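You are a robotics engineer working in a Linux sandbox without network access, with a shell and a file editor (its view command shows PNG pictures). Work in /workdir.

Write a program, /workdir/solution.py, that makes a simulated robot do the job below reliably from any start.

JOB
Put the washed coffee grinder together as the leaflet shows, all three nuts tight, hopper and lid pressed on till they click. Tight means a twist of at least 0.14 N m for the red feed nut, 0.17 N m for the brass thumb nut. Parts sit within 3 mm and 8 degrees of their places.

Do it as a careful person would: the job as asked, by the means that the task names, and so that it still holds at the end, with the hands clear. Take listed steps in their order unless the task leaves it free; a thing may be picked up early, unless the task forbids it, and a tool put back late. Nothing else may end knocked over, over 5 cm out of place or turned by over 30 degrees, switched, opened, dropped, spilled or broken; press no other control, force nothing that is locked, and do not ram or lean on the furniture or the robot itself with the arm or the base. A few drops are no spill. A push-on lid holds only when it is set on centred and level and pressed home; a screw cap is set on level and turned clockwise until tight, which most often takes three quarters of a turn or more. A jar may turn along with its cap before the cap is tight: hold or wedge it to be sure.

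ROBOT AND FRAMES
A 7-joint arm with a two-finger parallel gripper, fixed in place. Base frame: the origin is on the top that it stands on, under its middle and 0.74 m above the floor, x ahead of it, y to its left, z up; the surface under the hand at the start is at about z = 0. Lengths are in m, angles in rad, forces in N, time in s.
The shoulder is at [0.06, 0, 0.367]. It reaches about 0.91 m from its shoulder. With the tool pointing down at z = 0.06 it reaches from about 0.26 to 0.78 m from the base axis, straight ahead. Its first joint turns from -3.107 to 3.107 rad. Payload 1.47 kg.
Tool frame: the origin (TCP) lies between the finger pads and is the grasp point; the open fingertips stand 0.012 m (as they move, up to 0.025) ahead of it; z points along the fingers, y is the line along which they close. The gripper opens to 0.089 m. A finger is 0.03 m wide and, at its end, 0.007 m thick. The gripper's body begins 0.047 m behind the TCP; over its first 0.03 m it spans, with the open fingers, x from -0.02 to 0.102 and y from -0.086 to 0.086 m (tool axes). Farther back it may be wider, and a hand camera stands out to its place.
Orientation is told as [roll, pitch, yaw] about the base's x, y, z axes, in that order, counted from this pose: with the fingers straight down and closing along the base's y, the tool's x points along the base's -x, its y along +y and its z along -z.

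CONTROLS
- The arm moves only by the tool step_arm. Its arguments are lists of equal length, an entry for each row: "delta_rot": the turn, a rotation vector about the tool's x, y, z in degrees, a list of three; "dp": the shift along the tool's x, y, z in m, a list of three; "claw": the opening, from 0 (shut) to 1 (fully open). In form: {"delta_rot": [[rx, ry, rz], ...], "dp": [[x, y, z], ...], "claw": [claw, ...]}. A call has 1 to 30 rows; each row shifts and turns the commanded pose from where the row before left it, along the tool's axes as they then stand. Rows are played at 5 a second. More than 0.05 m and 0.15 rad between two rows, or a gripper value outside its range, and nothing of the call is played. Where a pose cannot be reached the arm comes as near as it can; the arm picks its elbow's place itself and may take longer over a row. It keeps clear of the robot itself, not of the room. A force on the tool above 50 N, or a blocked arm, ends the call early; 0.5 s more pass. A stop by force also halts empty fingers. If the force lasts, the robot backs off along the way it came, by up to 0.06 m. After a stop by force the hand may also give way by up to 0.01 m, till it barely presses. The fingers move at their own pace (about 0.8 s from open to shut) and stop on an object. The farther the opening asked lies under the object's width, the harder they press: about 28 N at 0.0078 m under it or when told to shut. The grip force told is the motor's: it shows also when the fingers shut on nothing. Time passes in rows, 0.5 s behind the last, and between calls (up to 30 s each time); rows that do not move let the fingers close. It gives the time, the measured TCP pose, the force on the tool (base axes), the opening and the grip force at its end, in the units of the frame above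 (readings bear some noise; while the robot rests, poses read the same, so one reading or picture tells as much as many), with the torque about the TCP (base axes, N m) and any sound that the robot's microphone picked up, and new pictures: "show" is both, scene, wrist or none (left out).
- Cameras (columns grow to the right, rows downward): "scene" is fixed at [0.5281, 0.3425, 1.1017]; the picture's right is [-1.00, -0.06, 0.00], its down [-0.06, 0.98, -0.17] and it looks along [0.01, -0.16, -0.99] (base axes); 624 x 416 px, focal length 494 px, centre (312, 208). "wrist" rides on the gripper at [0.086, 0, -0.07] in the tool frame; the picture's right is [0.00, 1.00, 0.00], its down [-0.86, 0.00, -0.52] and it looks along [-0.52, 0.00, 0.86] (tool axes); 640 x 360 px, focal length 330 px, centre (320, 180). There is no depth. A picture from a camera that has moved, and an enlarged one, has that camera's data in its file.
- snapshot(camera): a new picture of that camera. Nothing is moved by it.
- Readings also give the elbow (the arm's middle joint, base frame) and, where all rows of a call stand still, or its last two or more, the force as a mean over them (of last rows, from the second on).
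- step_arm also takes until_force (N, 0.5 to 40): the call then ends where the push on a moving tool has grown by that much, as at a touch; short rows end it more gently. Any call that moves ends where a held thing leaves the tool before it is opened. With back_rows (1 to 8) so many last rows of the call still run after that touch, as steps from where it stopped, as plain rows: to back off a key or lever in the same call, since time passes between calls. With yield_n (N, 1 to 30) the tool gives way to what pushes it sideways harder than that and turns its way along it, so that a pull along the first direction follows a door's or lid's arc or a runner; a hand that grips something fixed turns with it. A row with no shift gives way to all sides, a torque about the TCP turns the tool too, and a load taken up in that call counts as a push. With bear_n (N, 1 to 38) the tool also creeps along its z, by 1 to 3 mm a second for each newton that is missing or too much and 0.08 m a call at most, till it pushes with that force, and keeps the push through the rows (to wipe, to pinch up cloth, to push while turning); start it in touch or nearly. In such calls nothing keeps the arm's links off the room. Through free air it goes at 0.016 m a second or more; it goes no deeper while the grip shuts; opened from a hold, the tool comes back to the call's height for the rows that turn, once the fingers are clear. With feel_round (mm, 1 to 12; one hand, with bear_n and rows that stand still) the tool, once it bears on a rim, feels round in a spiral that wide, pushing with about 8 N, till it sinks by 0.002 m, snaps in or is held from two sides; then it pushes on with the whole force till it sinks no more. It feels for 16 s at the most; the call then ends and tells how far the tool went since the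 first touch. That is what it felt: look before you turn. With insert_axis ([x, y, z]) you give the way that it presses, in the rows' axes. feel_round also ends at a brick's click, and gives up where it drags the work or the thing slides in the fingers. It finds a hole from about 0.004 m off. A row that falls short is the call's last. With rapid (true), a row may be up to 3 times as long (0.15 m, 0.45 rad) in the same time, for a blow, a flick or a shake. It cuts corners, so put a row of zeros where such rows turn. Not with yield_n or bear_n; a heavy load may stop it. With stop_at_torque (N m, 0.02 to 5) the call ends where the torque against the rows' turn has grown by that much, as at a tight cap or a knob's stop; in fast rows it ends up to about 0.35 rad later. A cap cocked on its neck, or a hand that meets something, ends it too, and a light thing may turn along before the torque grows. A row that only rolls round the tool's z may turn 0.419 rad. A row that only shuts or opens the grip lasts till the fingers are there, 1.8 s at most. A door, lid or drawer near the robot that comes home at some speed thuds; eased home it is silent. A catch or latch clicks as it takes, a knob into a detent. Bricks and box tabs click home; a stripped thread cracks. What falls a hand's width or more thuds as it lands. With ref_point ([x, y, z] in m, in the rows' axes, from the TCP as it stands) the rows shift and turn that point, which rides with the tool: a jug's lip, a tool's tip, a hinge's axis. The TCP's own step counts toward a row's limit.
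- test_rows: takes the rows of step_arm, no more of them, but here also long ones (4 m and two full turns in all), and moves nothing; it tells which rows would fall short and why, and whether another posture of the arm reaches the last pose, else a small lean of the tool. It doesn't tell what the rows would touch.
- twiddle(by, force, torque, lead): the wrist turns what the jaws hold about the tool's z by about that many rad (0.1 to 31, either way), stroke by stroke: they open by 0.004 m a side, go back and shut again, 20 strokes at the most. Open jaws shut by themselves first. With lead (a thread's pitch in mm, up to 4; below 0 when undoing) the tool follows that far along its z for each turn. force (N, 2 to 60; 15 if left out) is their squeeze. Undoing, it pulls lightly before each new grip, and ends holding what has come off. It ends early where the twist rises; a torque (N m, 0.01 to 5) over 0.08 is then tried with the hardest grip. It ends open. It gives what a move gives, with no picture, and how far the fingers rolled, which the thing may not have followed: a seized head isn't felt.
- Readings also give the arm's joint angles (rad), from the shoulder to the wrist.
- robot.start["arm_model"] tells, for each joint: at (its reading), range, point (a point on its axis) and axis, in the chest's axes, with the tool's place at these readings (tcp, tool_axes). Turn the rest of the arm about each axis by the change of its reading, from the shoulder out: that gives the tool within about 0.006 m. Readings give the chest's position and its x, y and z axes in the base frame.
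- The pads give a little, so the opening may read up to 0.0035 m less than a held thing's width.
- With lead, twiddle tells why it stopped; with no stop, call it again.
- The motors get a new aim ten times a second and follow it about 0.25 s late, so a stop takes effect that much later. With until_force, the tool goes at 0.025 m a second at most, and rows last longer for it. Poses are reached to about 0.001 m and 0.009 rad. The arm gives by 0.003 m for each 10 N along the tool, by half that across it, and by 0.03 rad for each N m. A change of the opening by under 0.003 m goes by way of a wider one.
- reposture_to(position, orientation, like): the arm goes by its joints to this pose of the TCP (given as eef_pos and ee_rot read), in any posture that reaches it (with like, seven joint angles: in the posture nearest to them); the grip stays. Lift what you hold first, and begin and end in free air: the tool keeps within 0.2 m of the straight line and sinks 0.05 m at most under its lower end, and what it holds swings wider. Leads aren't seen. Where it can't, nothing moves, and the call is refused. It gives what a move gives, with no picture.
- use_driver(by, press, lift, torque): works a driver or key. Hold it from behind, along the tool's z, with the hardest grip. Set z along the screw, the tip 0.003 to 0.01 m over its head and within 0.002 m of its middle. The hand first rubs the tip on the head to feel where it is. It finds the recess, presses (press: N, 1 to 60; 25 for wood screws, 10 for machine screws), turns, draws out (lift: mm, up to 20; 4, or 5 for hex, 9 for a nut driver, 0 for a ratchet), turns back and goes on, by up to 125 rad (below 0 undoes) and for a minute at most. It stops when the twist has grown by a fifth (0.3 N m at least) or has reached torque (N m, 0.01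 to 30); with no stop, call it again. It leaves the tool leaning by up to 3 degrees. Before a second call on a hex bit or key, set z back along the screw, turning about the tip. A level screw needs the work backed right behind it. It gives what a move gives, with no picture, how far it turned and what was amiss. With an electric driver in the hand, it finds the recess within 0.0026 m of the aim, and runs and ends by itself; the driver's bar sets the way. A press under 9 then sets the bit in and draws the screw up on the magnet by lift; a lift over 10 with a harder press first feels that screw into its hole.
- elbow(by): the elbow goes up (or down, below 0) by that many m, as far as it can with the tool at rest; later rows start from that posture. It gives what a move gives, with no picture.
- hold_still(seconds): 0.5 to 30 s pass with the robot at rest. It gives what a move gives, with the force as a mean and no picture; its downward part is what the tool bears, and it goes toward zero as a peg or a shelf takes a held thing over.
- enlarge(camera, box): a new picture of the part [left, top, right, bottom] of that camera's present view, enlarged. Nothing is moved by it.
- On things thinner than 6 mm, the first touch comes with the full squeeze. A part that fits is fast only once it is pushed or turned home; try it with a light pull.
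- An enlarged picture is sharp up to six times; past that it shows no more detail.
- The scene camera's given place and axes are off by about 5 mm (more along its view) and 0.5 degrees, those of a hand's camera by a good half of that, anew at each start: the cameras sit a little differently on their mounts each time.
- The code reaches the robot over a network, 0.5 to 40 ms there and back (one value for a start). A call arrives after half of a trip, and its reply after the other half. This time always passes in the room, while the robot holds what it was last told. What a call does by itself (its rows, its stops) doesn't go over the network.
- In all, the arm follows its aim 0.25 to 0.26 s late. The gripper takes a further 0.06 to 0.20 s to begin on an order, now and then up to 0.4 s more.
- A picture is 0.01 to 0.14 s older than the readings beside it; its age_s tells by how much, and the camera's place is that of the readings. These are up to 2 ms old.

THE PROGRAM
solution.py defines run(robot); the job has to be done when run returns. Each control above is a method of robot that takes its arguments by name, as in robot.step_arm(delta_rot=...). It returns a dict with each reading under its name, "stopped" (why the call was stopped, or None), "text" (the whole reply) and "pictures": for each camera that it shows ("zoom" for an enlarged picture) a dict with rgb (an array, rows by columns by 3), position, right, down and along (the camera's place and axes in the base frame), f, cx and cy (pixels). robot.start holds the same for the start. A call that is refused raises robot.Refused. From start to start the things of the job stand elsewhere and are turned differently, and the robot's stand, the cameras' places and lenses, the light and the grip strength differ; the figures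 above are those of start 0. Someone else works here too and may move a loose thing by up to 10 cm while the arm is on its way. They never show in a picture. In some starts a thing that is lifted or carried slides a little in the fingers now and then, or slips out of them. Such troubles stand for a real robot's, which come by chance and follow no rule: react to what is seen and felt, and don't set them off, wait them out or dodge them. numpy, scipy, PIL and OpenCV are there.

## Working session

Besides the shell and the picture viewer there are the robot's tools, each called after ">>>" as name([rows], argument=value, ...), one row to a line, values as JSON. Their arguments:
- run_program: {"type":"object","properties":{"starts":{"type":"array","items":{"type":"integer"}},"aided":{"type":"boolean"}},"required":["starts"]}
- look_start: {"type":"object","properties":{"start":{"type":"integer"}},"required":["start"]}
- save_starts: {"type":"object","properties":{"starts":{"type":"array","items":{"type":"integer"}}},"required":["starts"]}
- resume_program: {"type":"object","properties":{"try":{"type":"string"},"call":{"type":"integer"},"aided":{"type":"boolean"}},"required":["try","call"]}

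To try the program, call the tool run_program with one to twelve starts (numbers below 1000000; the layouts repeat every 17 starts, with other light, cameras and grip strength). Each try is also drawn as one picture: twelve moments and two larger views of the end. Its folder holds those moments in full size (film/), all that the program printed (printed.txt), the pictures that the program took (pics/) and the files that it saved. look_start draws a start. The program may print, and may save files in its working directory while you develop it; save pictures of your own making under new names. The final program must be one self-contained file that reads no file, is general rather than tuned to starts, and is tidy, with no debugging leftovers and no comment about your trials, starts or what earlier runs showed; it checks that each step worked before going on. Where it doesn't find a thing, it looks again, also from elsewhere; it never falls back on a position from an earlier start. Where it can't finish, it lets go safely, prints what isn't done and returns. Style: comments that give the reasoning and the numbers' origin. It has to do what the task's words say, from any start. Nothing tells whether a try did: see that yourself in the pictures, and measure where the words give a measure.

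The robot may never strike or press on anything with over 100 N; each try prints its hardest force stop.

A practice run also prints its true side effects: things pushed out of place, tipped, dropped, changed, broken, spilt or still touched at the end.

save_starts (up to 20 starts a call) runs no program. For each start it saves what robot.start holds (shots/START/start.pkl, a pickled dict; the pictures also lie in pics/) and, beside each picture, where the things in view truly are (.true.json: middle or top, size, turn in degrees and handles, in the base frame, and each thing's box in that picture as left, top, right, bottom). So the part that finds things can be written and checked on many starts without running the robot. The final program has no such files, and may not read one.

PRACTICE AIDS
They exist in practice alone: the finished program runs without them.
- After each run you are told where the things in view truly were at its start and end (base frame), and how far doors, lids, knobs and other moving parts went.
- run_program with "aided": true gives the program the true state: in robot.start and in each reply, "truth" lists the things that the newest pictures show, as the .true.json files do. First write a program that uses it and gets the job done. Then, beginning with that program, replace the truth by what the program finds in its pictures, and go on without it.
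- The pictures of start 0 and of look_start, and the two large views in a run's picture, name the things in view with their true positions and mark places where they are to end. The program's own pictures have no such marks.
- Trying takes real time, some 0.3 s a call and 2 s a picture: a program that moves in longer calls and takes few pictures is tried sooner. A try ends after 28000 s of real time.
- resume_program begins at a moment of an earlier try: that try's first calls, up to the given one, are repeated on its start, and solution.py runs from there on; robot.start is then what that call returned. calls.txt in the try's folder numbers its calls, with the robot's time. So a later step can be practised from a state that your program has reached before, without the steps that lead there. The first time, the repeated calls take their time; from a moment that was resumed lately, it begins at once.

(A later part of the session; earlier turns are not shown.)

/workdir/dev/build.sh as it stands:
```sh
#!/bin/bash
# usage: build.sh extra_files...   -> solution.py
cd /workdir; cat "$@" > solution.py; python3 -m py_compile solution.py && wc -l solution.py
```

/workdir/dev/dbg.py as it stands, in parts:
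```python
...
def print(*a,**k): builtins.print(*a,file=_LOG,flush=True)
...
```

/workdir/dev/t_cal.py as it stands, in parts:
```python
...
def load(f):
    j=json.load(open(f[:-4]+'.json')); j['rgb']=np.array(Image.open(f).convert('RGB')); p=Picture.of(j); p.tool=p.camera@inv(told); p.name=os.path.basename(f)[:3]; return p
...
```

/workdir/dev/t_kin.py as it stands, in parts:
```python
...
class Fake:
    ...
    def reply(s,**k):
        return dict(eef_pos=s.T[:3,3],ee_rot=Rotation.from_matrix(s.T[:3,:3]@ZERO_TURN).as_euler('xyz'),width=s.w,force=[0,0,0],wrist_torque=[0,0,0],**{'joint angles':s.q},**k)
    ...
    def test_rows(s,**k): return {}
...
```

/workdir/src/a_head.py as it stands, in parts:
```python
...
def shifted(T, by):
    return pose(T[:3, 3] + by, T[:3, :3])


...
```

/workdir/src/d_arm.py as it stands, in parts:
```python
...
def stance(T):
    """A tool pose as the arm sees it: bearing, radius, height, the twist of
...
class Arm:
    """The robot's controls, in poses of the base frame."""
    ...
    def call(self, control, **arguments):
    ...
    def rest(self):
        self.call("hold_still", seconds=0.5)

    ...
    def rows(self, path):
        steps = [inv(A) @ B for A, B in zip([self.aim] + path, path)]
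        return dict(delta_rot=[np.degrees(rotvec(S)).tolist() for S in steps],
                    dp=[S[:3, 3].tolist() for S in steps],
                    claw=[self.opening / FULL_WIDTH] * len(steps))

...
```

```bash
cd /workdir; for d in runs/02[6-9]_* runs/03*; do awk -v d=$d '/picked throat plate/{on=1} on&&/lowered/{l=$0} on&&/see_on_seat/{s=$0} /fitted: throat plate/{print d, l, "|", s; on=0}' $d/log.txt | sed 's/  */ /g' | cut -c6-200; done
```

```text
026_start1 lowered t738 [ -0.13 0.17 115.82] r[ 0.08 -0.07 -0.24] F [-0.9 1.1 0.3] | fit80 see_on_seat share 0.77 delta [ 0.22 -0.13 -0.49] r[-0.1 0.38 -0.11] 
026_start2 lowered t571 [ -0.29 -0.03 116.16] r[ 0.06 -0.02 -0.2 ] F [-0.5 0. -0.1] | fit64 see_on_seat share 0.79 delta [-0.27 -0.54 0.39] r[-0.59 -0.46 0.12] 
026_start29 lowered t748 [ -0.56 -1.08 117.09] r[ 0.35 0.24 179.61] F [-0.5 0.4 0.8] | fit71 see_on_seat share 0.78 delta [-0.55 -0. 1.59] r[-0.65 -0.29 0.18] 
026_start3 lowered t624 [ 0.11 0.67 116.25] r[ 0.03 -0.07 -0.01] F [-1. -1.1 0.6] | fit66 see_on_seat share 0.76 delta [-0.52 0.31 0.01] r[-0.28 -0.17 0.23] 
027_start10 lowered t648 [ -0.15 -0.32 115.72] r[ 0.5 0.31 179.95] F [ 0.3 -0.5 1.4] | fit73 see_on_seat share 0.77 delta [-0.15 -0.36 -0.07] r[ 0.26 -0.24 -0.13] 
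027_start11 lowered t707 [ -0.52 0.33 115.71] r[ -0.52 -0.17 -179.9 ] F [ 0. -0.2 0.7] | fit84 see_on_seat share 0.71 delta [-0.49 -0.2 -0.07] r[0. 0.02 0.38] 
027_start13 lowered t880 [ -0.12 -0.28 116.08] r[ 0.25 0.2 -179.36] F [0.4 0.2 0.9] | fit86 see_on_seat share 0.72 delta [-0.43 -0.37 -0.02] r[-0.15 0.14 0.27] 
027_start7 lowered t795 [ 1.37 -0.7 115.69] r[ 0.18 -0.06 -0.04] F [-0.2 -0.3 1.4] | fit69 see_on_seat share 0.71 delta [0.15 0.66 0.47] r[-0.34 0.07 -0.15] 
028_start14 lowered t654 [ 0.06 -0.06 116.06] r[-0.12 -0.09 -0.03] F [0.2 1.4 1.1] | fit75 see_on_seat share 0.75 delta [ 0.22 -0.12 -0.12] r[-0.01 0.32 0.24] 
028_start15 lowered t707 [ 0.24 0.59 116.1 ] r[0.13 0.08 0.56] F [-0.7 -0.2 0.7] | fit80 see_on_seat share 0.70 delta [-0.04 0.34 0.31] r[ 0.1 -0.05 0.39] 
028_start9 lowered t648 [ 0.79 -0.07 116.28] r[ -0.04 -0.14 179.93] F [ 0.1 -0.3 0.8] | fit74 see_on_seat share 0.77 delta [ 0.16 -0.41 -0.05] r[ 0.01 0.18 -0.06] 
030_start101 lowered t740 [ 0.15 -0.38 117.38] r[ -0.36 0.08 179.84] F [-0.5 -0.6 1.6] | fit81 see_on_seat share 0.67 delta [-0.22 0.62 1.07] r[-0.11 0.37 -0.11] 
030_start102 lowered t687 [ 0.18 -0.71 117.39] r[-0.07 -0.22 0.1 ] F [-0.5 0.2 0.2] | fit76 see_on_seat share 0.78 delta [ 0.31 0.01 -0.03] r[ 0.02 0.3 -0.04] 
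030_start104 lowered t786 [ -0.76 0.91 116.89] r[-0.2 -0.11 1.99] F [ 0.1 -0.4 1.6] | fit83 see_on_seat share 0.63 delta [-0.68 -0.17 1.61] r[ 0.43 -1.18 0.41] 
030_start106 lowered t746 [ -0.1 0.64 115.73] r[-0.07 0.26 0.07] F [0.6 0.2 0.6] | fit79 see_on_seat share 0.73 delta [-0.74 -0.45 0.35] r[-0.17 0.13 0.08] 
030_start107 lowered t666 [ -0.45 -0.08 116.65] r[ 0.15 -0.08 -0.24] F [-0.1 -0.3 0.2] | fit80 see_on_seat share 0.57 delta [ 0.28 -0.47 -0.33] r[ 0.22 0.09 -0.14] 
030_start110 lowered t744 [ 0.17 0.37 116.13] r[ 0.08 -0.19 -0.06] F [-0.9 -0.7 1.2] | fit76 see_on_seat share 0.76 delta [-0.34 0.16 0.46] r[ 0.09 -0.03 -0.2 ] 
030_start114 lowered t619 [ -0.3 -0.57 116.07] r[ -0.08 0.02 179.76] F [-0.1 0. 1.3] | fit68 see_on_seat share 0.74 delta [-0.86 -0.04 0.15] r[ 0.16 -0.06 -0.18] 
030_start116 lowered t665 [ -0.41 -0.17 117.32] r[-0.09 0.43 0.01] F [-0.5 0. -0.3] | fit72 see_on_seat share 0.73 delta [-0.34 -0.44 1.22] r[-0.26 0.63 0.05] 
031_start105 lowered t680 [ 0.58 0.49 116.06] r[-0.22 -0.1 0.07] F [-0.3 1. 3.6] | fit71 see_on_seat share 0.76 delta [0.08 0.17 0.07] r[-0.37 0.03 0.12] 
031_start108 lowered t938 [ 0.39 0.06 117.22] r[ 0.06 -0.32 0.34] F [0. 0.7 0.9] | fit89 see_on_seat share 0.74 delta [-0. 0.08 1.66] r[ 0.52 -0.49 0.48] 
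031_start109 lowered t631 [ -0.13 -0.12 116.02] r[-0.18 0.13 0.04] F [-0.2 -0.1 1. ] | fit67 see_on_seat share 0.70 delta [ 0.06 -0.1 0.07] r[-0.04 0.22 0.04] 
031_start111 lowered t644 [ -0.12 -0.91 115.82] r[ 0.84 -0.44 179.74] F [ 1.9 -0.3 0. ] | fit69 see_on_seat share 0.76 delta [-0.76 0.26 0.05] r[-0.03 0.16 -0.25] 
031_start112 lowered t787 [ -0.7 0.19 115.84] r[ -0.24 -0.14 -179.27] F [ 0.4 -0.4 -0.3] | fit82 see_on_seat share 0.74 delta [-0.01 0.48 0.3 ] r[ 0.01 -0.07 0.27] 
031_start113 lowered t742 [ -0.05 -0.79 115.96] r[ 0.11 -0.05 -179.76] F [ 0. 0.2 -0.3] | fit83 see_on_seat share 0.68 delta [ 0.24 0.41 -0.12] r[-0.06 0.1 -0.17] 
031_start115 lowered t635 [ 0.14 -0.51 117.21] r[ 0.17 -0.28 179.96] F [-0.5 -1.5 1.4] | fit70 see_on_seat share 0.66 delta [ 0.03 -0.33 1.24] r[-0.24 -0.97 -0.18] 
031_start117 lowered t610 [ -0.11 -0.38 116.22] r[0.02 0.02 0.04] F [-0.3 0.4 -0.3] | fit68 see_on_seat share 0.68 delta [-0.1 -0.13 0.19] r[ 0.16 0.08 -0. ] 
031_start200 lowered t736 [ -0.52 -0.31 116.98] r[ -0.03 0.22 -179.84] F [0.1 0.9 1.1] | fit78 see_on_seat share 0.67 delta [-0.81 -0.49 0.16] r[ 0.25 -0.06 0.29] 
031_start201 lowered t665 [ -0.64 0.13 115.9 ] r[-0.07 -0.49 0.17] F [ 1.1 -0.1 1. ] | fit72 see_on_seat share 0.71 delta [-0.42 -0.21 0.14] r[ 0.02 -0.09 0.41] 
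031_start202 lowered t719 [ -0.58 0.06 116.01] r[-0.36 0.2 0.09] F [ 1. -0.7 1.3] | fit79 see_on_seat share 0.74 delta [-0.4 -0.18 0.14] r[0.15 0.17 0.08] awk: fatal: cannot open file `runs/029_start7/log.txt' for reading: No such file or directory
```

```bash
cd /workdir; cat mont.py | head -20; python3 - <<'EOF'
import cv2, numpy as np
ims=[cv2.imread('/workdir/runs/031_start115/fit%03d.jpg'%n) for n in (70,76,85,88)]
ims=[cv2.resize(i,(800,450)) for i in ims]
cv2.imwrite('/tmp/m.png',np.vstack([np.hstack(ims[:2]),np.hstack(ims[2:])]))
EOF
```

```text
import sys
from PIL import Image, ImageDraw
def mont(files,out,cols=3,scale=1.0,label=True):
    ims=[Image.open(f).convert('RGB') for f in files]
    ims=[im.resize((int(im.width*scale),int(im.height*scale)),Image.LANCZOS) if scale!=1 else im for im in ims]
    w=max(i.width for i in ims);h=max(i.height for i in ims)
    rows=(len(ims)+cols-1)//cols
    W=Image.new('RGB',(w*cols,h*rows))
    d=ImageDraw.Draw(W)
    for i,im in enumerate(ims):
        W.paste(im,((i%cols)*w,(i//cols)*h))
        if label: d.text(((i%cols)*w+3,(i//cols)*h+3),files[i].split('/')[-1],fill=(255,255,0))
    W.save(out)
if __name__=='__main__':
    mont(sys.argv[4:],sys.argv[1],int(sys.argv[2]),float(sys.argv[3]))
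```

View /tmp/m.png

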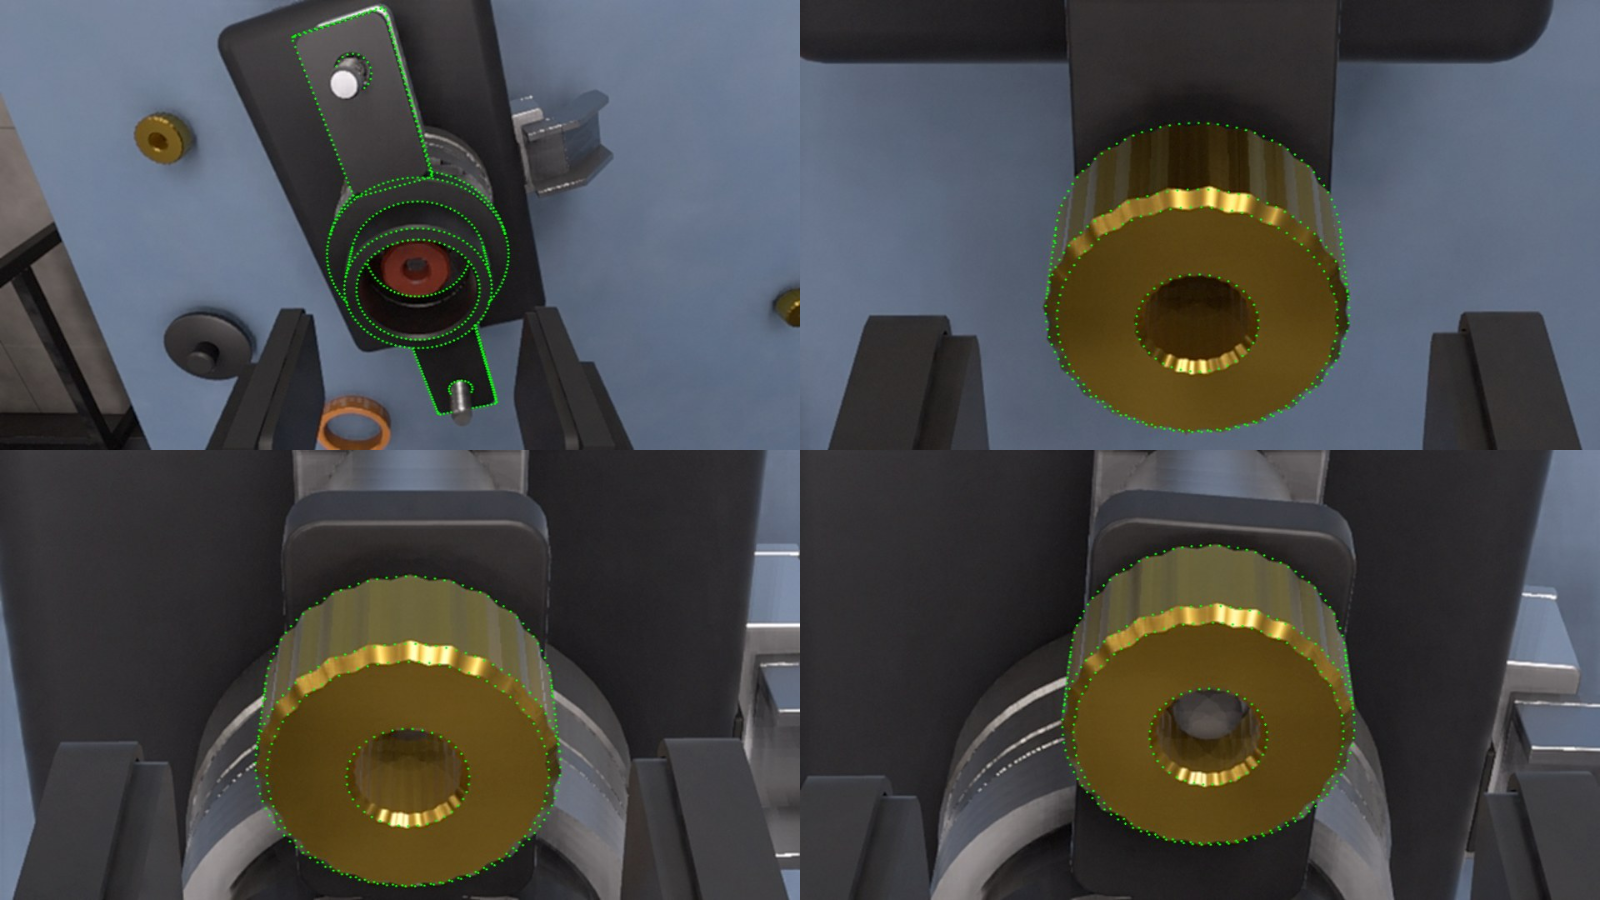

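```bash
cd /workdir; n=$(grep -n "spiral False" runs/031_start108/log.txt | head -1 | cut -d: -f1); sed -n "$((n-16)),$((n+40))p" runs/031_start108/log.txt | cut -c1-420
```

```text
   fit27 fit_in_hand share 0.75 delta [-0.15 -0.01  0.15] r[ 0.09 -0.01 -0.03] 
   in hand True moved [-0.28 -0.07  0.36] r[ 0.18 -0.03 -0.1 ]
   over t252 [  0.2   -0.43 124.32] r[-0.24 -0.01 -0.  ] F [ 0.7  0.1 -0.6]
   lowered t256 [-0.44 -0.31 90.32] r[-0.15  0.06 -0.01] F [ 0.7 -0.6  0.4]
   fit28 see_on_seat share 0.69 delta [0.15 0.09 0.73] r[-0.05  0.26 -0.04] 
   put on t260 wall 277 #212 p [ 144.3 -394.9  156.7] err [-1.32  0.98 -0.8 ] w 36.9 F [-0.6 -0.1 -0.3] tw 0.4 lean 0.0 q7 -0.4
fitted: cone burr
   fit29 measure share 1.00 delta [ 0.04 -0.03 -0.  ] r[0. 0. 0.] 
   fit30 measure share 0.99 delta [ 0. -0. -0.] r[0. 0. 0.] 
   fit31 fit_in_hand share 0.93 delta [-0.01 -0.01  0.04] r[-0.02 -0.12  0.  ] 
   picked red feed nut t282 wall 296 #227 p [ 335.3 -710.7  125.1] err [ 2.14 -1.61  0.26] w 21.2 F [-0.6 -1.1  0.5] tw -0.1 lean 0.4 q7 0.2
   fit32 fit_base share 0.88 delta [ 0.11 -0.21 -0.  ] r[-0.   -0.   -0.06] 
   fit33 fit_in_hand share 0.97 delta [-0.04 -0.    0.11] r[ 0.   -0.03  0.  ] 
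   in hand True moved [-0.14 -0.01  0.17] r[ 0.02 -0.06  0.01]
   over t292 [  1.43   6.95 122.44] r[ -0.11  -0.51 -90.65] F [ 0.4 -0.2 -0.8]
   lowered t294 [  0.24   6.36 117.34] r[ -0.05  -0.41 -90.69] F [0.2 0.3 0.5]
   spiral False 61 (-0.0,6.8,117.2|-1,0,4|-0.01) (0.0,6.7,117.2|-1,0,4|-0.02) (-0.1,6.4,117.2|0,1,4|0.02) (-0.1,6.2,117.2|0,1,4|0.02) (-0.1,6.2,117.2|-0,0,4|0.03) (0.1,6.4,117.2|-1,-1,3|0.00) (0.0,6.6,117.2|1,-1,4|0.00) (-0.1,6.7,117.2|0,-1,4|0.01) (-0.7,7.4,117.0|1,-1,5|-0.02) (-1.2,7.4,116.9|2,0,6|0.00) (-1.8,7.4,116.9|1,0,6|-0.02) (-1.6,7.3,116.9|-1,1,6|0.00) (-0.8,6.6,117.1|-2,1,5|-0.03) (-0.8,6.4,117.1|-1,1,5|0.
   fit34 see_on_seat share 0.37 delta [ 0.16  0.28 -0.12] r[-0.3   0.06 -0.  ] 
   swung to 0.00: 0.14 room 173 err [-0.29  0.22  0.1 ]
   fit35 see_on_seat share 0.33 delta [0.   0.42 3.8 ] r[-0.08 -0.12  0.  ] 
   fit36 fit_base share 0.78 delta [-0.09  0.06 -0.  ] r[-0.    0.   -0.02] 
   fit37 fit_base share 0.77 delta [-0. -0. -0.] r[-0.  0.  0.] 
   base now [ 145.08 -395.69    0.  ] r[ 0.    0.   87.71]
   fit38 see_on_seat share 0.34 delta [ 0.29 -0.79 -0.4 ] r[-0.17 -0.08 -0.  ] 
   fit39 see_on_seat share 0.33 delta [0.28 0.35 3.71] r[-0.05  0.06  0.  ] 
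red feed nut: it is not to be seen on its seat
   recover t406 wall 475 #336 p [ 163.4 -392.9  227.3] err [ 1.09 -0.48  0.17] w 27.5 F [-0.5  0.1 -0.6] tw 1.5 lean 0.0 q7 -1.4
   fit40 examine share 0.85 delta [ 0.67 -1.46  0.02] r[ 2.27 -2.49 -0.18] tilt 93
   fit41 measure share 0.86 delta [-0.06  0.01  0.  ] r[-0.   -0.    0.08] 
   fit42 measure share 0.83 delta [ 0. -0.  0.] r[-0.   -0.    0.03] 
   fit43 fit_in_hand share 0.82 delta [ 0.01  0.   -0.04] r[-0.    0.02  0.  ] 
   picked throat plate t449 wall 514 #363 p [ 142.5 -733.9  124.9] err [ 0.66  0.42 -1.06] w 44.0 F [-0.4  0.1  0. ] tw -0.1 lean 0.3 q7 -0.0
   fit44 fit_in_hand share 0.79 delta [ 0.02 -0.01 -0.07] r[-0.04  0.05 -0.  ] 
   in hand True moved [ 0.12  0.09 -0.15] r[-0.11  0.13  0.01]
   set down tilt 0 t462 wall 525 #370 p [  78.5 -598.5  124.9] err [-0.7  3.9 -1. ] w 54.8 F [ 0.5 -0.3  0. ] tw -0.0 lean 0.3 q7 -0.3
   swung to 0.50: 0.45 room 151 err [ 0.4 -0.1  0.3]
   picked red feed nut t483 wall 538 #384 p [ 155.3 -687.7  117.6] err [ 1.58 -1.15 -1.11] w 21.7 F [-0.4 -0.2 -0.6] tw -1.0 lean 1.1 q7 2.3
   fit45 fit_in_hand share 0.60 delta [-0.01  0.04  0.1 ] r[-0.01  0.24  0.  ] 
   fit46 fit_in_hand share 0.87 delta [-0.06 -0.04 -0.19] r[0.01 0.07 0.  ] 
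   in hand True moved [-0.13 -0.23 -0.31] r[0.01 4.24 0.03]
   set down tilt 158 t499 wall 555 #391 p [ 181.  -571.   116.5] err [ 0.   0.2 -2.3] w 33.7 F [ 0.9  0.5 -0.6] tw 0.0 lean -0.1 q7 0.2
   swung to -0.25: -0.25 room 138 err [ 0.1 -0.5  0. ]
   fit47 examine share 0.91 delta [  0.87  -7.05 -21.38] r[-154.6   -29.76   -0.09] tilt 1
   fit48 measure share 0.92 delta [ 0.04 -0.58 -0.  ] r[0. 0. 0.] 
   fit49 measure share 0.91 delta [ 0.03 -0.04 -0.  ] r[0. 0. 0.] 
   fit50 fit_in_hand share 0.78 delta [ 0.02 -0.    0.03] r[-0.01  0.28 -0.  ] 
   picked red feed nut t532 wall 580 #418 p [ 177.8 -565.6  122.7] err [-2.39 -0.32  1.73] w 20.9 F [ 0.6  0.7 -1.8] tw -0.0 lean 0.0 q7 -0.2
   fit51 fit_base share 0.86 delta [ 0.1  -0.09 -0.  ] r[ 0.   -0.    0.06] 
   fit52 fit_in_hand share 0.79 delta [-0.07 -0.04  0.08] r[ 0.02  0.1  -0.  ] 
   in hand True moved [-0.12 -0.14  0.19] r[ 0.02  0.3  -0.  ]
   over t541 [  0.81  -0.97 124.16] r[  0.22   0.02 -75.03] F [-0.7  0.2 -0.4]
   lowered t542 [  0.8   -0.32 123.56] r[  0.14  -0.08 -75.09] F [-0.1 -1.3 -0.1]
   spiral True 4 (0.3,-0.4,123.5|2,0,5|0.00) (-0.2,-0.6,122.7|-3,-1,1|0.03) (-0.7,-0.5,122.2|-2,-1,2|-0.01) (-0.6,-0.5,122.2|-2,-1,2|0.01)
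   lowered t548 [ -1.59  -0.71 116.47] r[ -0.12   0.28 -74.8 ] F [ 1.2 -3.9  0.2]
   fit53 see_on_seat share 0.86 delta [ 0.35 -0.12  7.47] r[ 0.14  0.29 -0.  ] 
   swung to 0.25: 0.21 room 234 err [0.2 0.1 0. ]
   fit54 fit_base share 0.78 delta [ 0.14  0.03 -0.  ] r[-0.    0.    0.07] 
```

```bash
cd /workdir; for s in 105 202; do n=$(grep -n "did not close" runs/031_start$s/log.txt | head -1 | cut -d: -f1); echo == $s; sed -n "$((n-8)),$((n+12))p" runs/031_start$s/log.txt | cut -c1-220; done; sed -n 428,437p runs/031_start103/calls.txt; sed -n 588,594p runs/031_start103/calls.txt; grep "wall \[" runs/031_start103/log.txt
```

```text
== 105
   fit5 guess_mount share 0.90 delta [13.98 10.7   5.66] r[-0.    0.    0.84] 
   calibrated t60 wall 86 #45 p [419.8 311.2 165.3] err [-0.15 -0.74  0.3 ] w 89.0 F [-0.4 -0.4  0.2] tw 2.3 lean -0.0 q7 -2.2
   base [419.97 311.93   0.  ] r[ 0.    0.   60.04] mount [ 0.84 -2.17  5.74] r[-0.2  -0.02 -0.13] [  1.87 -10.1   -0.  ]
   wall [(180.0, 0.281)] leaflet 0.85 [ 669.03 -124.9     0.  ] r[ -0.     0.   170.21]
   fit6 measure share 0.92 delta [-0.42  0.13  0.  ] r[ 0.   -0.   -1.58] 
   fit7 measure share 0.94 delta [-0.04 -0.03  0.  ] r[0.   0.   0.01] 
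   width 15.2 for 27.6
   width 15.2 for 27.6
grounds chute: the fingers did not close on it
   recover t83 wall 103 #62 p [278.4 152.5 136.6] err [ 0.11 -0.39 -0.19] w 40.2 F [0.7 0.7 0.8] tw 0.4 lean 0.0 q7 -0.5
   swung to 0.25: 0.20 room 164 err [ 0.32 -0.15  0.46]
   fit8 examine share 0.92 delta [-1.21  0.32 -0.88] r[ 0.21  1.17 -0.16] tilt 1
   swung to 0.00: -0.01 room 88 err [-0.01 -0.02  0.04]
   fit9 measure share 0.98 delta [ 0.93 -0.08 -0.  ] r[-0.    0.   -0.04] 
   fit10 measure share 0.92 delta [-0.05 -0.02 -0.  ] r[-0.   -0.   -0.05] 
   fit11 fit_in_hand share 0.96 delta [-0.04  0.    0.04] r[0.09 0.03 0.02] 
   picked grounds chute t132 wall 159 #94 p [234.8 165.8 140.7] err [-1.07 -1.08 -0.25] w 28.1 F [-0.9  0.  -0.6] tw -0.6 lean -0.5 q7 0.3
   fit12 fit_base share 0.70 delta [ 0.57 -0.01 -0.  ] r[ 0.   -0.   -0.07] 
   fit13 fit_in_hand share 0.89 delta [ 0.03  0.01 -0.01] r[ 0.05 -0.03 -0.  ] 
   in hand True moved [-0.05 -0.05  0.01] r[ 0.05 -0.07 -0.18]
   over t142 [ -0.46 -65.91  58.3 ] r[-0.08  0.3   0.04] F [-0.1 -0.2  0. ]
== 202
     > t393.6 z 136.6 w 32.6 the twist at the wrist rose to the torque asked for {'fingers rolled': 17.994, 'strokes': 8}
   fit37 see_on_seat share 0.85 delta [ 0.31  0.1  -0.39] r[ 0.34 -0.   -0.  ] 
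   tight t398 wall 458 #207 p [ 451.7 -235.2  183.4] err [ 1.3  -0.3  -0.43] w 32.6 F [ 0.2  0.3 -0.2] tw -0.2 lean -0.0 q7 0.0
fitted: red feed nut
   fit38 measure share 0.90 delta [0.04 0.02 0.  ] r[-0.  0.  0.] 
   fit39 measure share 0.95 delta [0.04 0.04 0.  ] r[-0.  0. -0.] 
   width 4.9 for 17.9
   width 4.9 for 17.9
spacer sleeve: the fingers did not close on it
   recover t421 wall 472 #224 p [469.  -88.1 121.8] err [-1.39  1.4  -0.2 ] w 29.6 F [-0.1 -0.1  0.7] tw 1.3 lean -0.0 q7 -1.3
   swung to 0.25: 0.21 room 166 err [ 0.21  0.3  -0.7 ]
   fit40 measure share 0.94 delta [ 0.08 -0.01  0.  ] r[ 0.  0. -0.] 
   fit41 measure share 0.97 delta [ 0.02 -0.04  0.  ] r[0. 0. 0.] 
   fit42 fit_in_hand share 0.86 delta [-0.    0.01  0.01] r[-0.01 -0.    0.  ] 
   picked spacer sleeve t444 wall 500 #243 p [ 257.9 -292.1  122.4] err [-1.97 -0.2   0.4 ] w 18.0 F [0.2 0.2 0.6] tw -0.1 lean 0.0 q7 0.0
   fit43 fit_base share 0.80 delta [ 0.12 -0.02  0.  ] r[ 0.    0.   -0.07] 
   fit44 fit_in_hand share 0.82 delta [ 0.01  0.01 -0.01] r[-0.02 -0.01  0.  ] 
   in hand True moved [ 0.02 -0.01 -0.  ] r[-0.05 -0.04 -0.  ]
   over t454 [-60.64  -0.83 137.96] r[-0.17 -0.04 -0.25] F [-0.3 -0.4 -0.3]
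   lowered t455 [-60.22  -1.18 134.86] r[-0.08  0.02 -0.19] F [0.4 1.4 1. ]
   spiral True 2 (-60.3,-1.0,133.4|2,0,1|0.02) (-60.4,-0.8,133.3|1,0,0|0.01)
428 649.0 s enlarge
429 649.1 s enlarge
430 649.1 s enlarge
431 649.1 s enlarge
432 649.1 s enlarge
433 653.5 s test_rows
434 657.2 s step_arm
435 658.3 s hold_still
436 659.7 s test_rows
437 662.5 s step_arm
588 779.2 s enlarge
589 779.2 s enlarge
590 779.2 s enlarge
591 781.9 s test_rows
592 785.9 s step_arm
593 786.9 s hold_still
594 788.3 s test_rows
   wall [(134.8, 0.378)] leaflet 0.86 [ 388.91 -692.24    0.  ] r[  0.    -0.   133.95]
```

```bash
cd /workdir; sed -n 225,243p runs/031_start108/calls.txt; sed -n 333,337p runs/030_start116/calls.txt; cat dev/x_null.py | head -40; python3 - <<'EOF'
import pickle,glob
s=pickle.load(open(sorted(glob.glob('/workdir/shots/*/start.pkl'))[0],'rb'))
print(s['arm_model']['range']); print(s['text'][:1500])
EOF
```

```text
225 279.8 s hold_still
226 279.9 s enlarge
227 281.6 s step_arm
228 285.1 s step_arm
229 286.1 s hold_still
230 286.2 s snapshot
231 287.0 s step_arm
232 288.0 s hold_still
233 288.0 s enlarge
234 289.4 s step_arm
235 290.1 s step_arm
236 290.9 s step_arm
237 291.7 s step_arm
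238 292.4 s step_arm
239 294.1 s step_arm
240 295.2 s step_arm
241 296.4 s step_arm
242 297.5 s step_arm
243 298.6 s step_arm
333 554.4 s hold_still
334 554.5 s enlarge
335 554.8 s test_rows
336 558.0 s step_arm
337 558.1 s test_rows
def run(robot):
    import pickle
    j=Workplace(robot); a=j.arm; j.unfold(); L=[]
    b0=stance(a.aim)[0]; rng=np.random.default_rng(1)
    def rec(tag,path=()):
        L.append((tag,list(path),a.joints.copy(),a.tool.copy(),a.reply['time_s'])); s=stance(a.tool)
        print(tag,'%.1f'%a.reply['time_s'],np.round(s,2),np.round(a.joints,2),np.round(a.reply['elbow'],3),a.stopped)
    rec('start')
    for k in range(14):
        g=from_stance([rng.uniform(-0.55,0.6),rng.uniform(0.27,0.55),rng.uniform(.22,.3),rng.uniform(-1.6,1.6),0,0])
        p=arc(a.aim,g); a.play(p); rec('move',p)
        if k in(3,8): p=[a.aim]*20; a.play(p); rec('still',p)
        if k in(5,10): a.special('elbow',by=0.1); rec('elbow'); robot.snapshot(camera='scene')
        if k==12:
            ang=Rotation.from_matrix(g[:3,:3]@ZERO_TURN).as_euler('xyz'); a.special('reposture_to',position=g[:3,3].tolist(),orientation=ang.tolist(),like=a.chain.solve(g).tolist()); rec('repost')
    pickle.dump(L,open('null.pkl','wb'))
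[[-3.05433, 3.05433], [-2.02458, 2.05949], [-3.05433, 3.05433], [-0.05236, 3.15905], [-3.05433, 3.05433], [-1.65806, 3.10669], [-3.05433, 3.05433]]
time_s: 0.0
eef_pos: [0.4579, -0.0686, 0.3131]
ee_rot: [0.0, 0.0, 0.001]
force: [0.1, -0.9, -0.1]
wrist_torque: [0.0, -0.02, -0.02]
width: 0.089
gripper_force: 0.1
joint angles: [-1.71, -0.932, 1.206, 2.227, 0.859, 1.433, 2.274]
elbow: [0.14, 0.2169, 0.5547]
chest position: [-0.0001, -0.0, 0.3669]
chest axes: [[1.0, 0.0, 0.0], [0.0, 1.0, 0.0], [0.0, 0.0, 1.0]]
```

```bash
cd /workdir; cat > dev/x_short.py <<'EOF'

def run(robot):
    np.set_printoptions(precision=3,suppress=True,linewidth=200)
    print(robot.start['text'])
    a=Arm(robot)
    def rec(tag): print(tag,'%.1f'%a.reply['time_s'],a.tool[:3,3]*1e3,'err',(a.tool-a.aim)[:3,3]*1e3,np.round(stance(a.tool),2),a.joints,a.stopped)
    rec('start')
    a.opening=a.width-0.012*(robot.start['gripper_force']>5)
    for k in range(3): a.rest(); rec('rest')
    print(a.reply['text'])
    for d in ([0,0,0.01],[0.01,0,0],[-0.02,0,0],[0.01,0,0],[0,0.01,0],[0,-0.02,0]):
        g=shifted(a.aim,np.array(d)); print(robot.test_rows(**a.rows([g])))
        a.call('step_arm',**a.rows([g]*3),show='none'); a.aim=g; rec(str(d))
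    robot.snapshot(camera='scene')
EOF
dev/build.sh src/[a-d]*.py dev/x_short.py
```

```text
652 solution.py
```

>>> resume_program(try="031_start108", call=238)

```text
start 108: the program ran to its end; ended at 301 s after 16 calls; force stops 0; side effects: none; picture: runs/032_start108/film.png
truly, at the start (base frame, m): grinder base middle [0.147, -0.396, 0.068], turned 88.0 degrees; grounds sweeper middle [0.343, -0.48, 0.01], turned 78.0 degrees; cone burr middle [0.067, -0.519, 0.009], turned 143.0 degrees; spacer sleeve middle [0.107, -0.222, 0.01], turned 171.0 degrees; spacer sleeve middle [0.242, -0.487, 0.01], turned 36.0 degrees; burr carrier middle [0.243, -0.743, 0.017], turned 99.0 degrees; ring burr middle [0.284, -0.603, 0.011], turned 66.0 degrees; throat plate middle [0.142, -0.76, 0.011], turned -105.0 degrees; orange scale ring middle [0.025, -0.367, 0.007], turned -158.0 degrees; grounds chute middle [0.35, -0.357, 0.016], turned -107.0 degrees; red feed nut middle [0.343, -0.746, 0.01], turned 14.0 degrees; brass thumb nut middle [0.373, -0.248, 0.008], turned -124.0 degrees; brass thumb nut middle [0.258, 0.052, 0.008], turned 159.0 degrees; bean hopper middle [0.33, -0.031, 0.034], turned 42.0 degrees; grinder lid middle [0.18, -0.228, 0.013], turned -51.0 degrees
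truly, at the end (base frame, m): grinder base middle [0.147, -0.396, 0.068], turned 88.0 degrees; grounds sweeper middle [0.145, -0.396, 0.08], turned 91.0 degrees; cone burr middle [0.146, -0.396, 0.099], turned 179.0 degrees; spacer sleeve middle [0.107, -0.222, 0.01], turned 171.0 degrees; spacer sleeve middle [0.242, -0.487, 0.01], turned 36.0 degrees; burr carrier middle [0.243, -0.743, 0.017], turned 99.0 degrees; ring burr middle [0.284, -0.603, 0.011], turned 66.0 degrees; throat plate middle [0.142, -0.76, 0.011], turned -105.0 degrees; orange scale ring middle [0.025, -0.367, 0.007], turned -158.0 degrees; grounds chute middle [0.212, -0.399, 0.054], turned 88.0 degrees; red feed nut middle [0.345, -0.746, 0.01], turned 13.0 degrees; brass thumb nut middle [0.373, -0.248, 0.008], turned -124.0 degrees; brass thumb nut middle [0.258, 0.052, 0.008], turned 159.0 degrees; bean hopper middle [0.33, -0.031, 0.034], turned 42.0 degrees; grinder lid middle [0.18, -0.228, 0.013], turned -51.0 degrees; leaflet middle [-0.136, -0.608, 0.133], turned 90.0 degrees
.0, 1.0, 0.0], [0.0, 0.0, 1.0]]
start 291.4 [ 137.6 -394.2  170.7] err [0. 0. 0.] [-1.38  0.4   0.17  0.01  0.    0.4 ] [-1.272 -0.033 -0.077  2.815  0.133 -0.042 -0.115] 
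rest 292.4 [ 137.9 -394.   170.6] err [ 0.3  0.2 -0.1] [-1.38  0.4   0.17  0.01  0.    0.4 ] [-1.271 -0.033 -0.077  2.815  0.134 -0.042 -0.117] 
rest 293.4 [ 137.9 -394.   170.6] err [ 0.3  0.2 -0.1] [-1.38  0.4   0.17  0.01  0.    0.4 ] [-1.271 -0.033 -0.077  2.815  0.134 -0.042 -0.117] 
rest 294.5 [ 137.9 -394.   170.6] err [ 0.3  0.2 -0.1] [-1.38  0.4   0.17  0.01  0.    0.4 ] [-1.271 -0.033 -0.077  2.815  0.134 -0.042 -0.117] 
time_s: 294.5
eef_pos: [0.1379, -0.394, 0.1706]
ee_rot: [-0.003, 0.401, 1.774]
force: [0.1, 0.3, 0.5]
mean force: [0.03, 0.18, 0.08]
wrist_torque: [-0.01, -0.01, -0.01]
width: 0.0095
gripper_force: 0.0
joint angles: [-1.271, -0.033, -0.077, 2.815, 0.134, -0.042, -0.117]
elbow: [0.0692, -0.0427, 0.6618]
chest position: [0.0001, 0.0, 0.3667]
chest axes: [[1.0, 0.0, 0.0], [0.0, 1.0, 0.0], [0.0, 0.0, 1.0]]
{'stopped': None, 'text': 'every row is in reach', 'every row is in reach': '', 'pictures': {}}
[0, 0, 0.01] 295.6 [ 137.5 -393.3  182.4] err [-0.1  0.9  1.7] [-1.38  0.4   0.18  0.01  0.    0.4 ] [-1.333 -0.086 -0.035  2.819  0.045  0.009 -0.047] 
{'stopped': None, 'text': 'every row is in reach', 'every row is in reach': '', 'pictures': {}}
[0.01, 0, 0] 296.8 [ 147.7 -392.8  181.3] err [0.1 1.4 0.6] [-1.35  0.4   0.18 -0.02  0.    0.4 ] [-1.384 -0.077  0.028  2.813 -0.03   0.005  0.042] 
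{'stopped': None, 'text': 'every row is in reach', 'every row is in reach': '', 'pictures': {}}
[-0.02, 0, 0] 297.9 [ 127.8 -393.   181.9] err [0.2 1.2 1.2] [-1.4   0.4   0.18  0.03  0.    0.4 ] [-1.285 -0.089 -0.099  2.822  0.108  0.007 -0.127] 
{'stopped': None, 'text': 'every row is in reach', 'every row is in reach': '', 'pictures': {}}
[0.01, 0, 0] 299.1 [ 138.2 -393.1  181.7] err [0.6 1.1 1. ] [-1.37  0.4   0.18  0.01  0.    0.4 ] [-1.333 -0.082 -0.035  2.819  0.04   0.005 -0.042] 
{'stopped': None, 'text': 'every row is in reach', 'every row is in reach': '', 'pictures': {}}
[0, 0.01, 0] 300.2 [ 138.1 -384.3  181.8] err [ 0.5 -0.1  1.1] [-1.37  0.39  0.18  0.    0.    0.4 ] [-1.346 -0.108 -0.021  2.848  0.023  0.002 -0.023] 
{'stopped': None, 'text': 'every row is in reach', 'every row is in reach': '', 'pictures': {}}
[0, -0.02, 0] 301.4 [ 137.7 -403.9  180.6] err [ 0.1  0.3 -0.1] [-1.38  0.41  0.18  0.01  0.    0.4 ] [-1.307 -0.047 -0.063  2.782  0.072  0.007 -0.073]
```

>>> resume_program(try="031_start103", call=434)

```text
start 103: the program ran to its end; ended at 657 s after 16 calls; force stops 0; side effects: none; picture: runs/033_start103/film.png
truly, at the start (base frame, m): grinder base middle [0.408, -0.287, 0.068], turned -140.0 degrees; grounds sweeper middle [0.275, -0.402, 0.01], turned 87.0 degrees; cone burr middle [0.542, -0.234, 0.009], turned -140.0 degrees; spacer sleeve middle [0.498, -0.2, 0.01], turned -111.0 degrees; spacer sleeve middle [0.198, -0.226, 0.01], turned -80.0 degrees; burr carrier middle [0.568, -0.367, 0.017], turned -105.0 degrees; ring burr middle [0.683, -0.473, 0.011], turned 11.0 degrees; throat plate middle [0.524, -0.51, 0.011], turned 136.0 degrees; orange scale ring middle [0.271, -0.252, 0.007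], turned 174.0 degrees; grounds chute middle [0.209, 0.013, 0.016], turned 16.0 degrees; red feed nut middle [0.613, -0.264, 0.01], turned -42.0 degrees; brass thumb nut middle [0.479, -0.084, 0.008], turned 79.0 degrees; brass thumb nut middle [0.3, 0.02, 0.008], turned 147.0 degrees; bean hopper middle [0.353, -0.182, 0.034], turned 48.0 degrees; grinder lid middle [0.394, -0.053, 0.013], turned -2.0 degrees; leaflet middle [0.392, -0.691, 0.133], turned 134.0 degrees
truly, at the end (base frame, m): grinder base middle [0.408, -0.287, 0.068], turned -140.0 degrees; grounds sweeper middle [0.409, -0.288, 0.08], turned 130.0 degrees; cone burr middle [0.408, -0.288, 0.099], turned -139.0 degrees; burr carrier middle [0.409, -0.288, 0.099], turned 40.0 degrees; ring burr middle [0.683, -0.473, 0.011], turned 11.0 degrees; throat plate middle [0.524, -0.51, 0.011], turned 136.0 degrees; orange scale ring middle [0.271, -0.252, 0.007], turned 174.0 degrees; grounds chute middle [0.366, -0.236, 0.054], turned -140.0 degrees; red feed nut middle [0.409, -0.288, 0.117], turned -119.0 degrees; brass thumb nut middle [0.479, -0.084, 0.008], turned 79.0 degrees; brass thumb nut middle [0.3, 0.02, 0.008], turned 147.0 degrees; bean hopper middle [0.353, -0.182, 0.034], turned 48.0 degrees; grinder lid middle [0.394, -0.053, 0.013], turned -2.0 degrees
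, [0.0, 0.0, 1.0]]
start 647.5 [ 234.7 -340.9  365.7] err [0. 0. 0.] [-1.1   0.38  0.37 -0.01  0.    0.3 ] [-0.745 -0.572 -0.311  2.52  -0.237  0.885  0.195] 
rest 648.5 [ 234.9 -341.   365.7] err [ 0.2 -0.1  0. ] [-1.1   0.38  0.37 -0.01  0.    0.3 ] [-0.745 -0.572 -0.311  2.519 -0.237  0.885  0.195] 
rest 649.5 [ 234.9 -341.   365.8] err [ 0.2 -0.1  0.1] [-1.1   0.38  0.37 -0.01  0.    0.3 ] [-0.745 -0.572 -0.311  2.519 -0.237  0.885  0.195] 
rest 650.5 [ 234.9 -341.   365.8] err [ 0.2 -0.1  0.1] [-1.1   0.38  0.37 -0.01  0.    0.3 ] [-0.745 -0.572 -0.311  2.519 -0.237  0.885  0.195] 
time_s: 650.5
eef_pos: [0.2349, -0.341, 0.3658]
ee_rot: [-0.004, 0.298, 2.037]
force: [-0.1, 0.0, -0.7]
mean force: [-0.06, -0.01, -0.12]
wrist_torque: [0.02, -0.02, -0.01]
width: 0.0634
gripper_force: 0.0
joint angles: [-0.745, -0.572, -0.311, 2.519, -0.237, 0.885, 0.195]
elbow: [-0.0355, 0.0657, 0.6381]
chest position: [0.0, -0.0001, 0.3668]
chest axes: [[1.0, 0.0, 0.0], [0.0, 1.0, 0.0], [0.0, 0.0, 1.0]]
{'stopped': None, 'text': 'every row is in reach', 'every row is in reach': '', 'pictures': {}}
[0, 0, 0.01] 651.6 [ 233.5 -340.6  376.1] err [-1.2  0.3  0.4] [-1.1   0.38  0.38 -0.    0.    0.3 ] [-0.745 -0.585 -0.307  2.498 -0.236  0.918  0.192] 
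{'stopped': None, 'text': 'every row is in reach', 'every row is in reach': '', 'pictures': {}}
[0.01, 0, 0] 652.7 [ 243.4 -341.3  375.2] err [-1.3 -0.4 -0.5] [-1.08  0.39  0.38 -0.03  0.    0.3 ] [-0.735 -0.56  -0.295  2.487 -0.229  0.906  0.209] 
{'stopped': None, 'text': 'every row is in reach', 'every row is in reach': '', 'pictures': {}}
[-0.02, 0, 0] 653.8 [ 223.2 -340.5  373.3] err [-1.5  0.4 -2.4] [-1.12  0.38  0.37  0.02  0.    0.3 ] [-0.756 -0.602 -0.323  2.515 -0.244  0.916  0.175] 
{'stopped': None, 'text': 'every row is in reach', 'every row is in reach': '', 'pictures': {}}
[0.01, 0, 0] 654.9 [ 232.7 -340.9  373.1] err [-2.   0.  -2.6] [-1.1   0.38  0.37 -0.    0.    0.3 ] [-0.745 -0.583 -0.311  2.505 -0.237  0.909  0.19 ] 
{'stopped': None, 'text': 'every row is in reach', 'every row is in reach': '', 'pictures': {}}
[0, 0.01, 0] 656.0 [ 231.5 -331.3  374.7] err [-3.2 -0.4 -1. ] [-1.09  0.37  0.37 -0.01  0.    0.3 ] [-0.749 -0.618 -0.295  2.524 -0.241  0.925  0.204] 
{'stopped': None, 'text': 'every row is in reach', 'every row is in reach': '', 'pictures': {}}
[0, -0.02, 0] 657.1 [ 231.6 -351.7  374.4] err [-3.1 -0.8 -1.3] [-1.12  0.39  0.37  0.01  0.    0.3 ] [-0.742 -0.552 -0.33   2.478 -0.234  0.902  0.171]
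```

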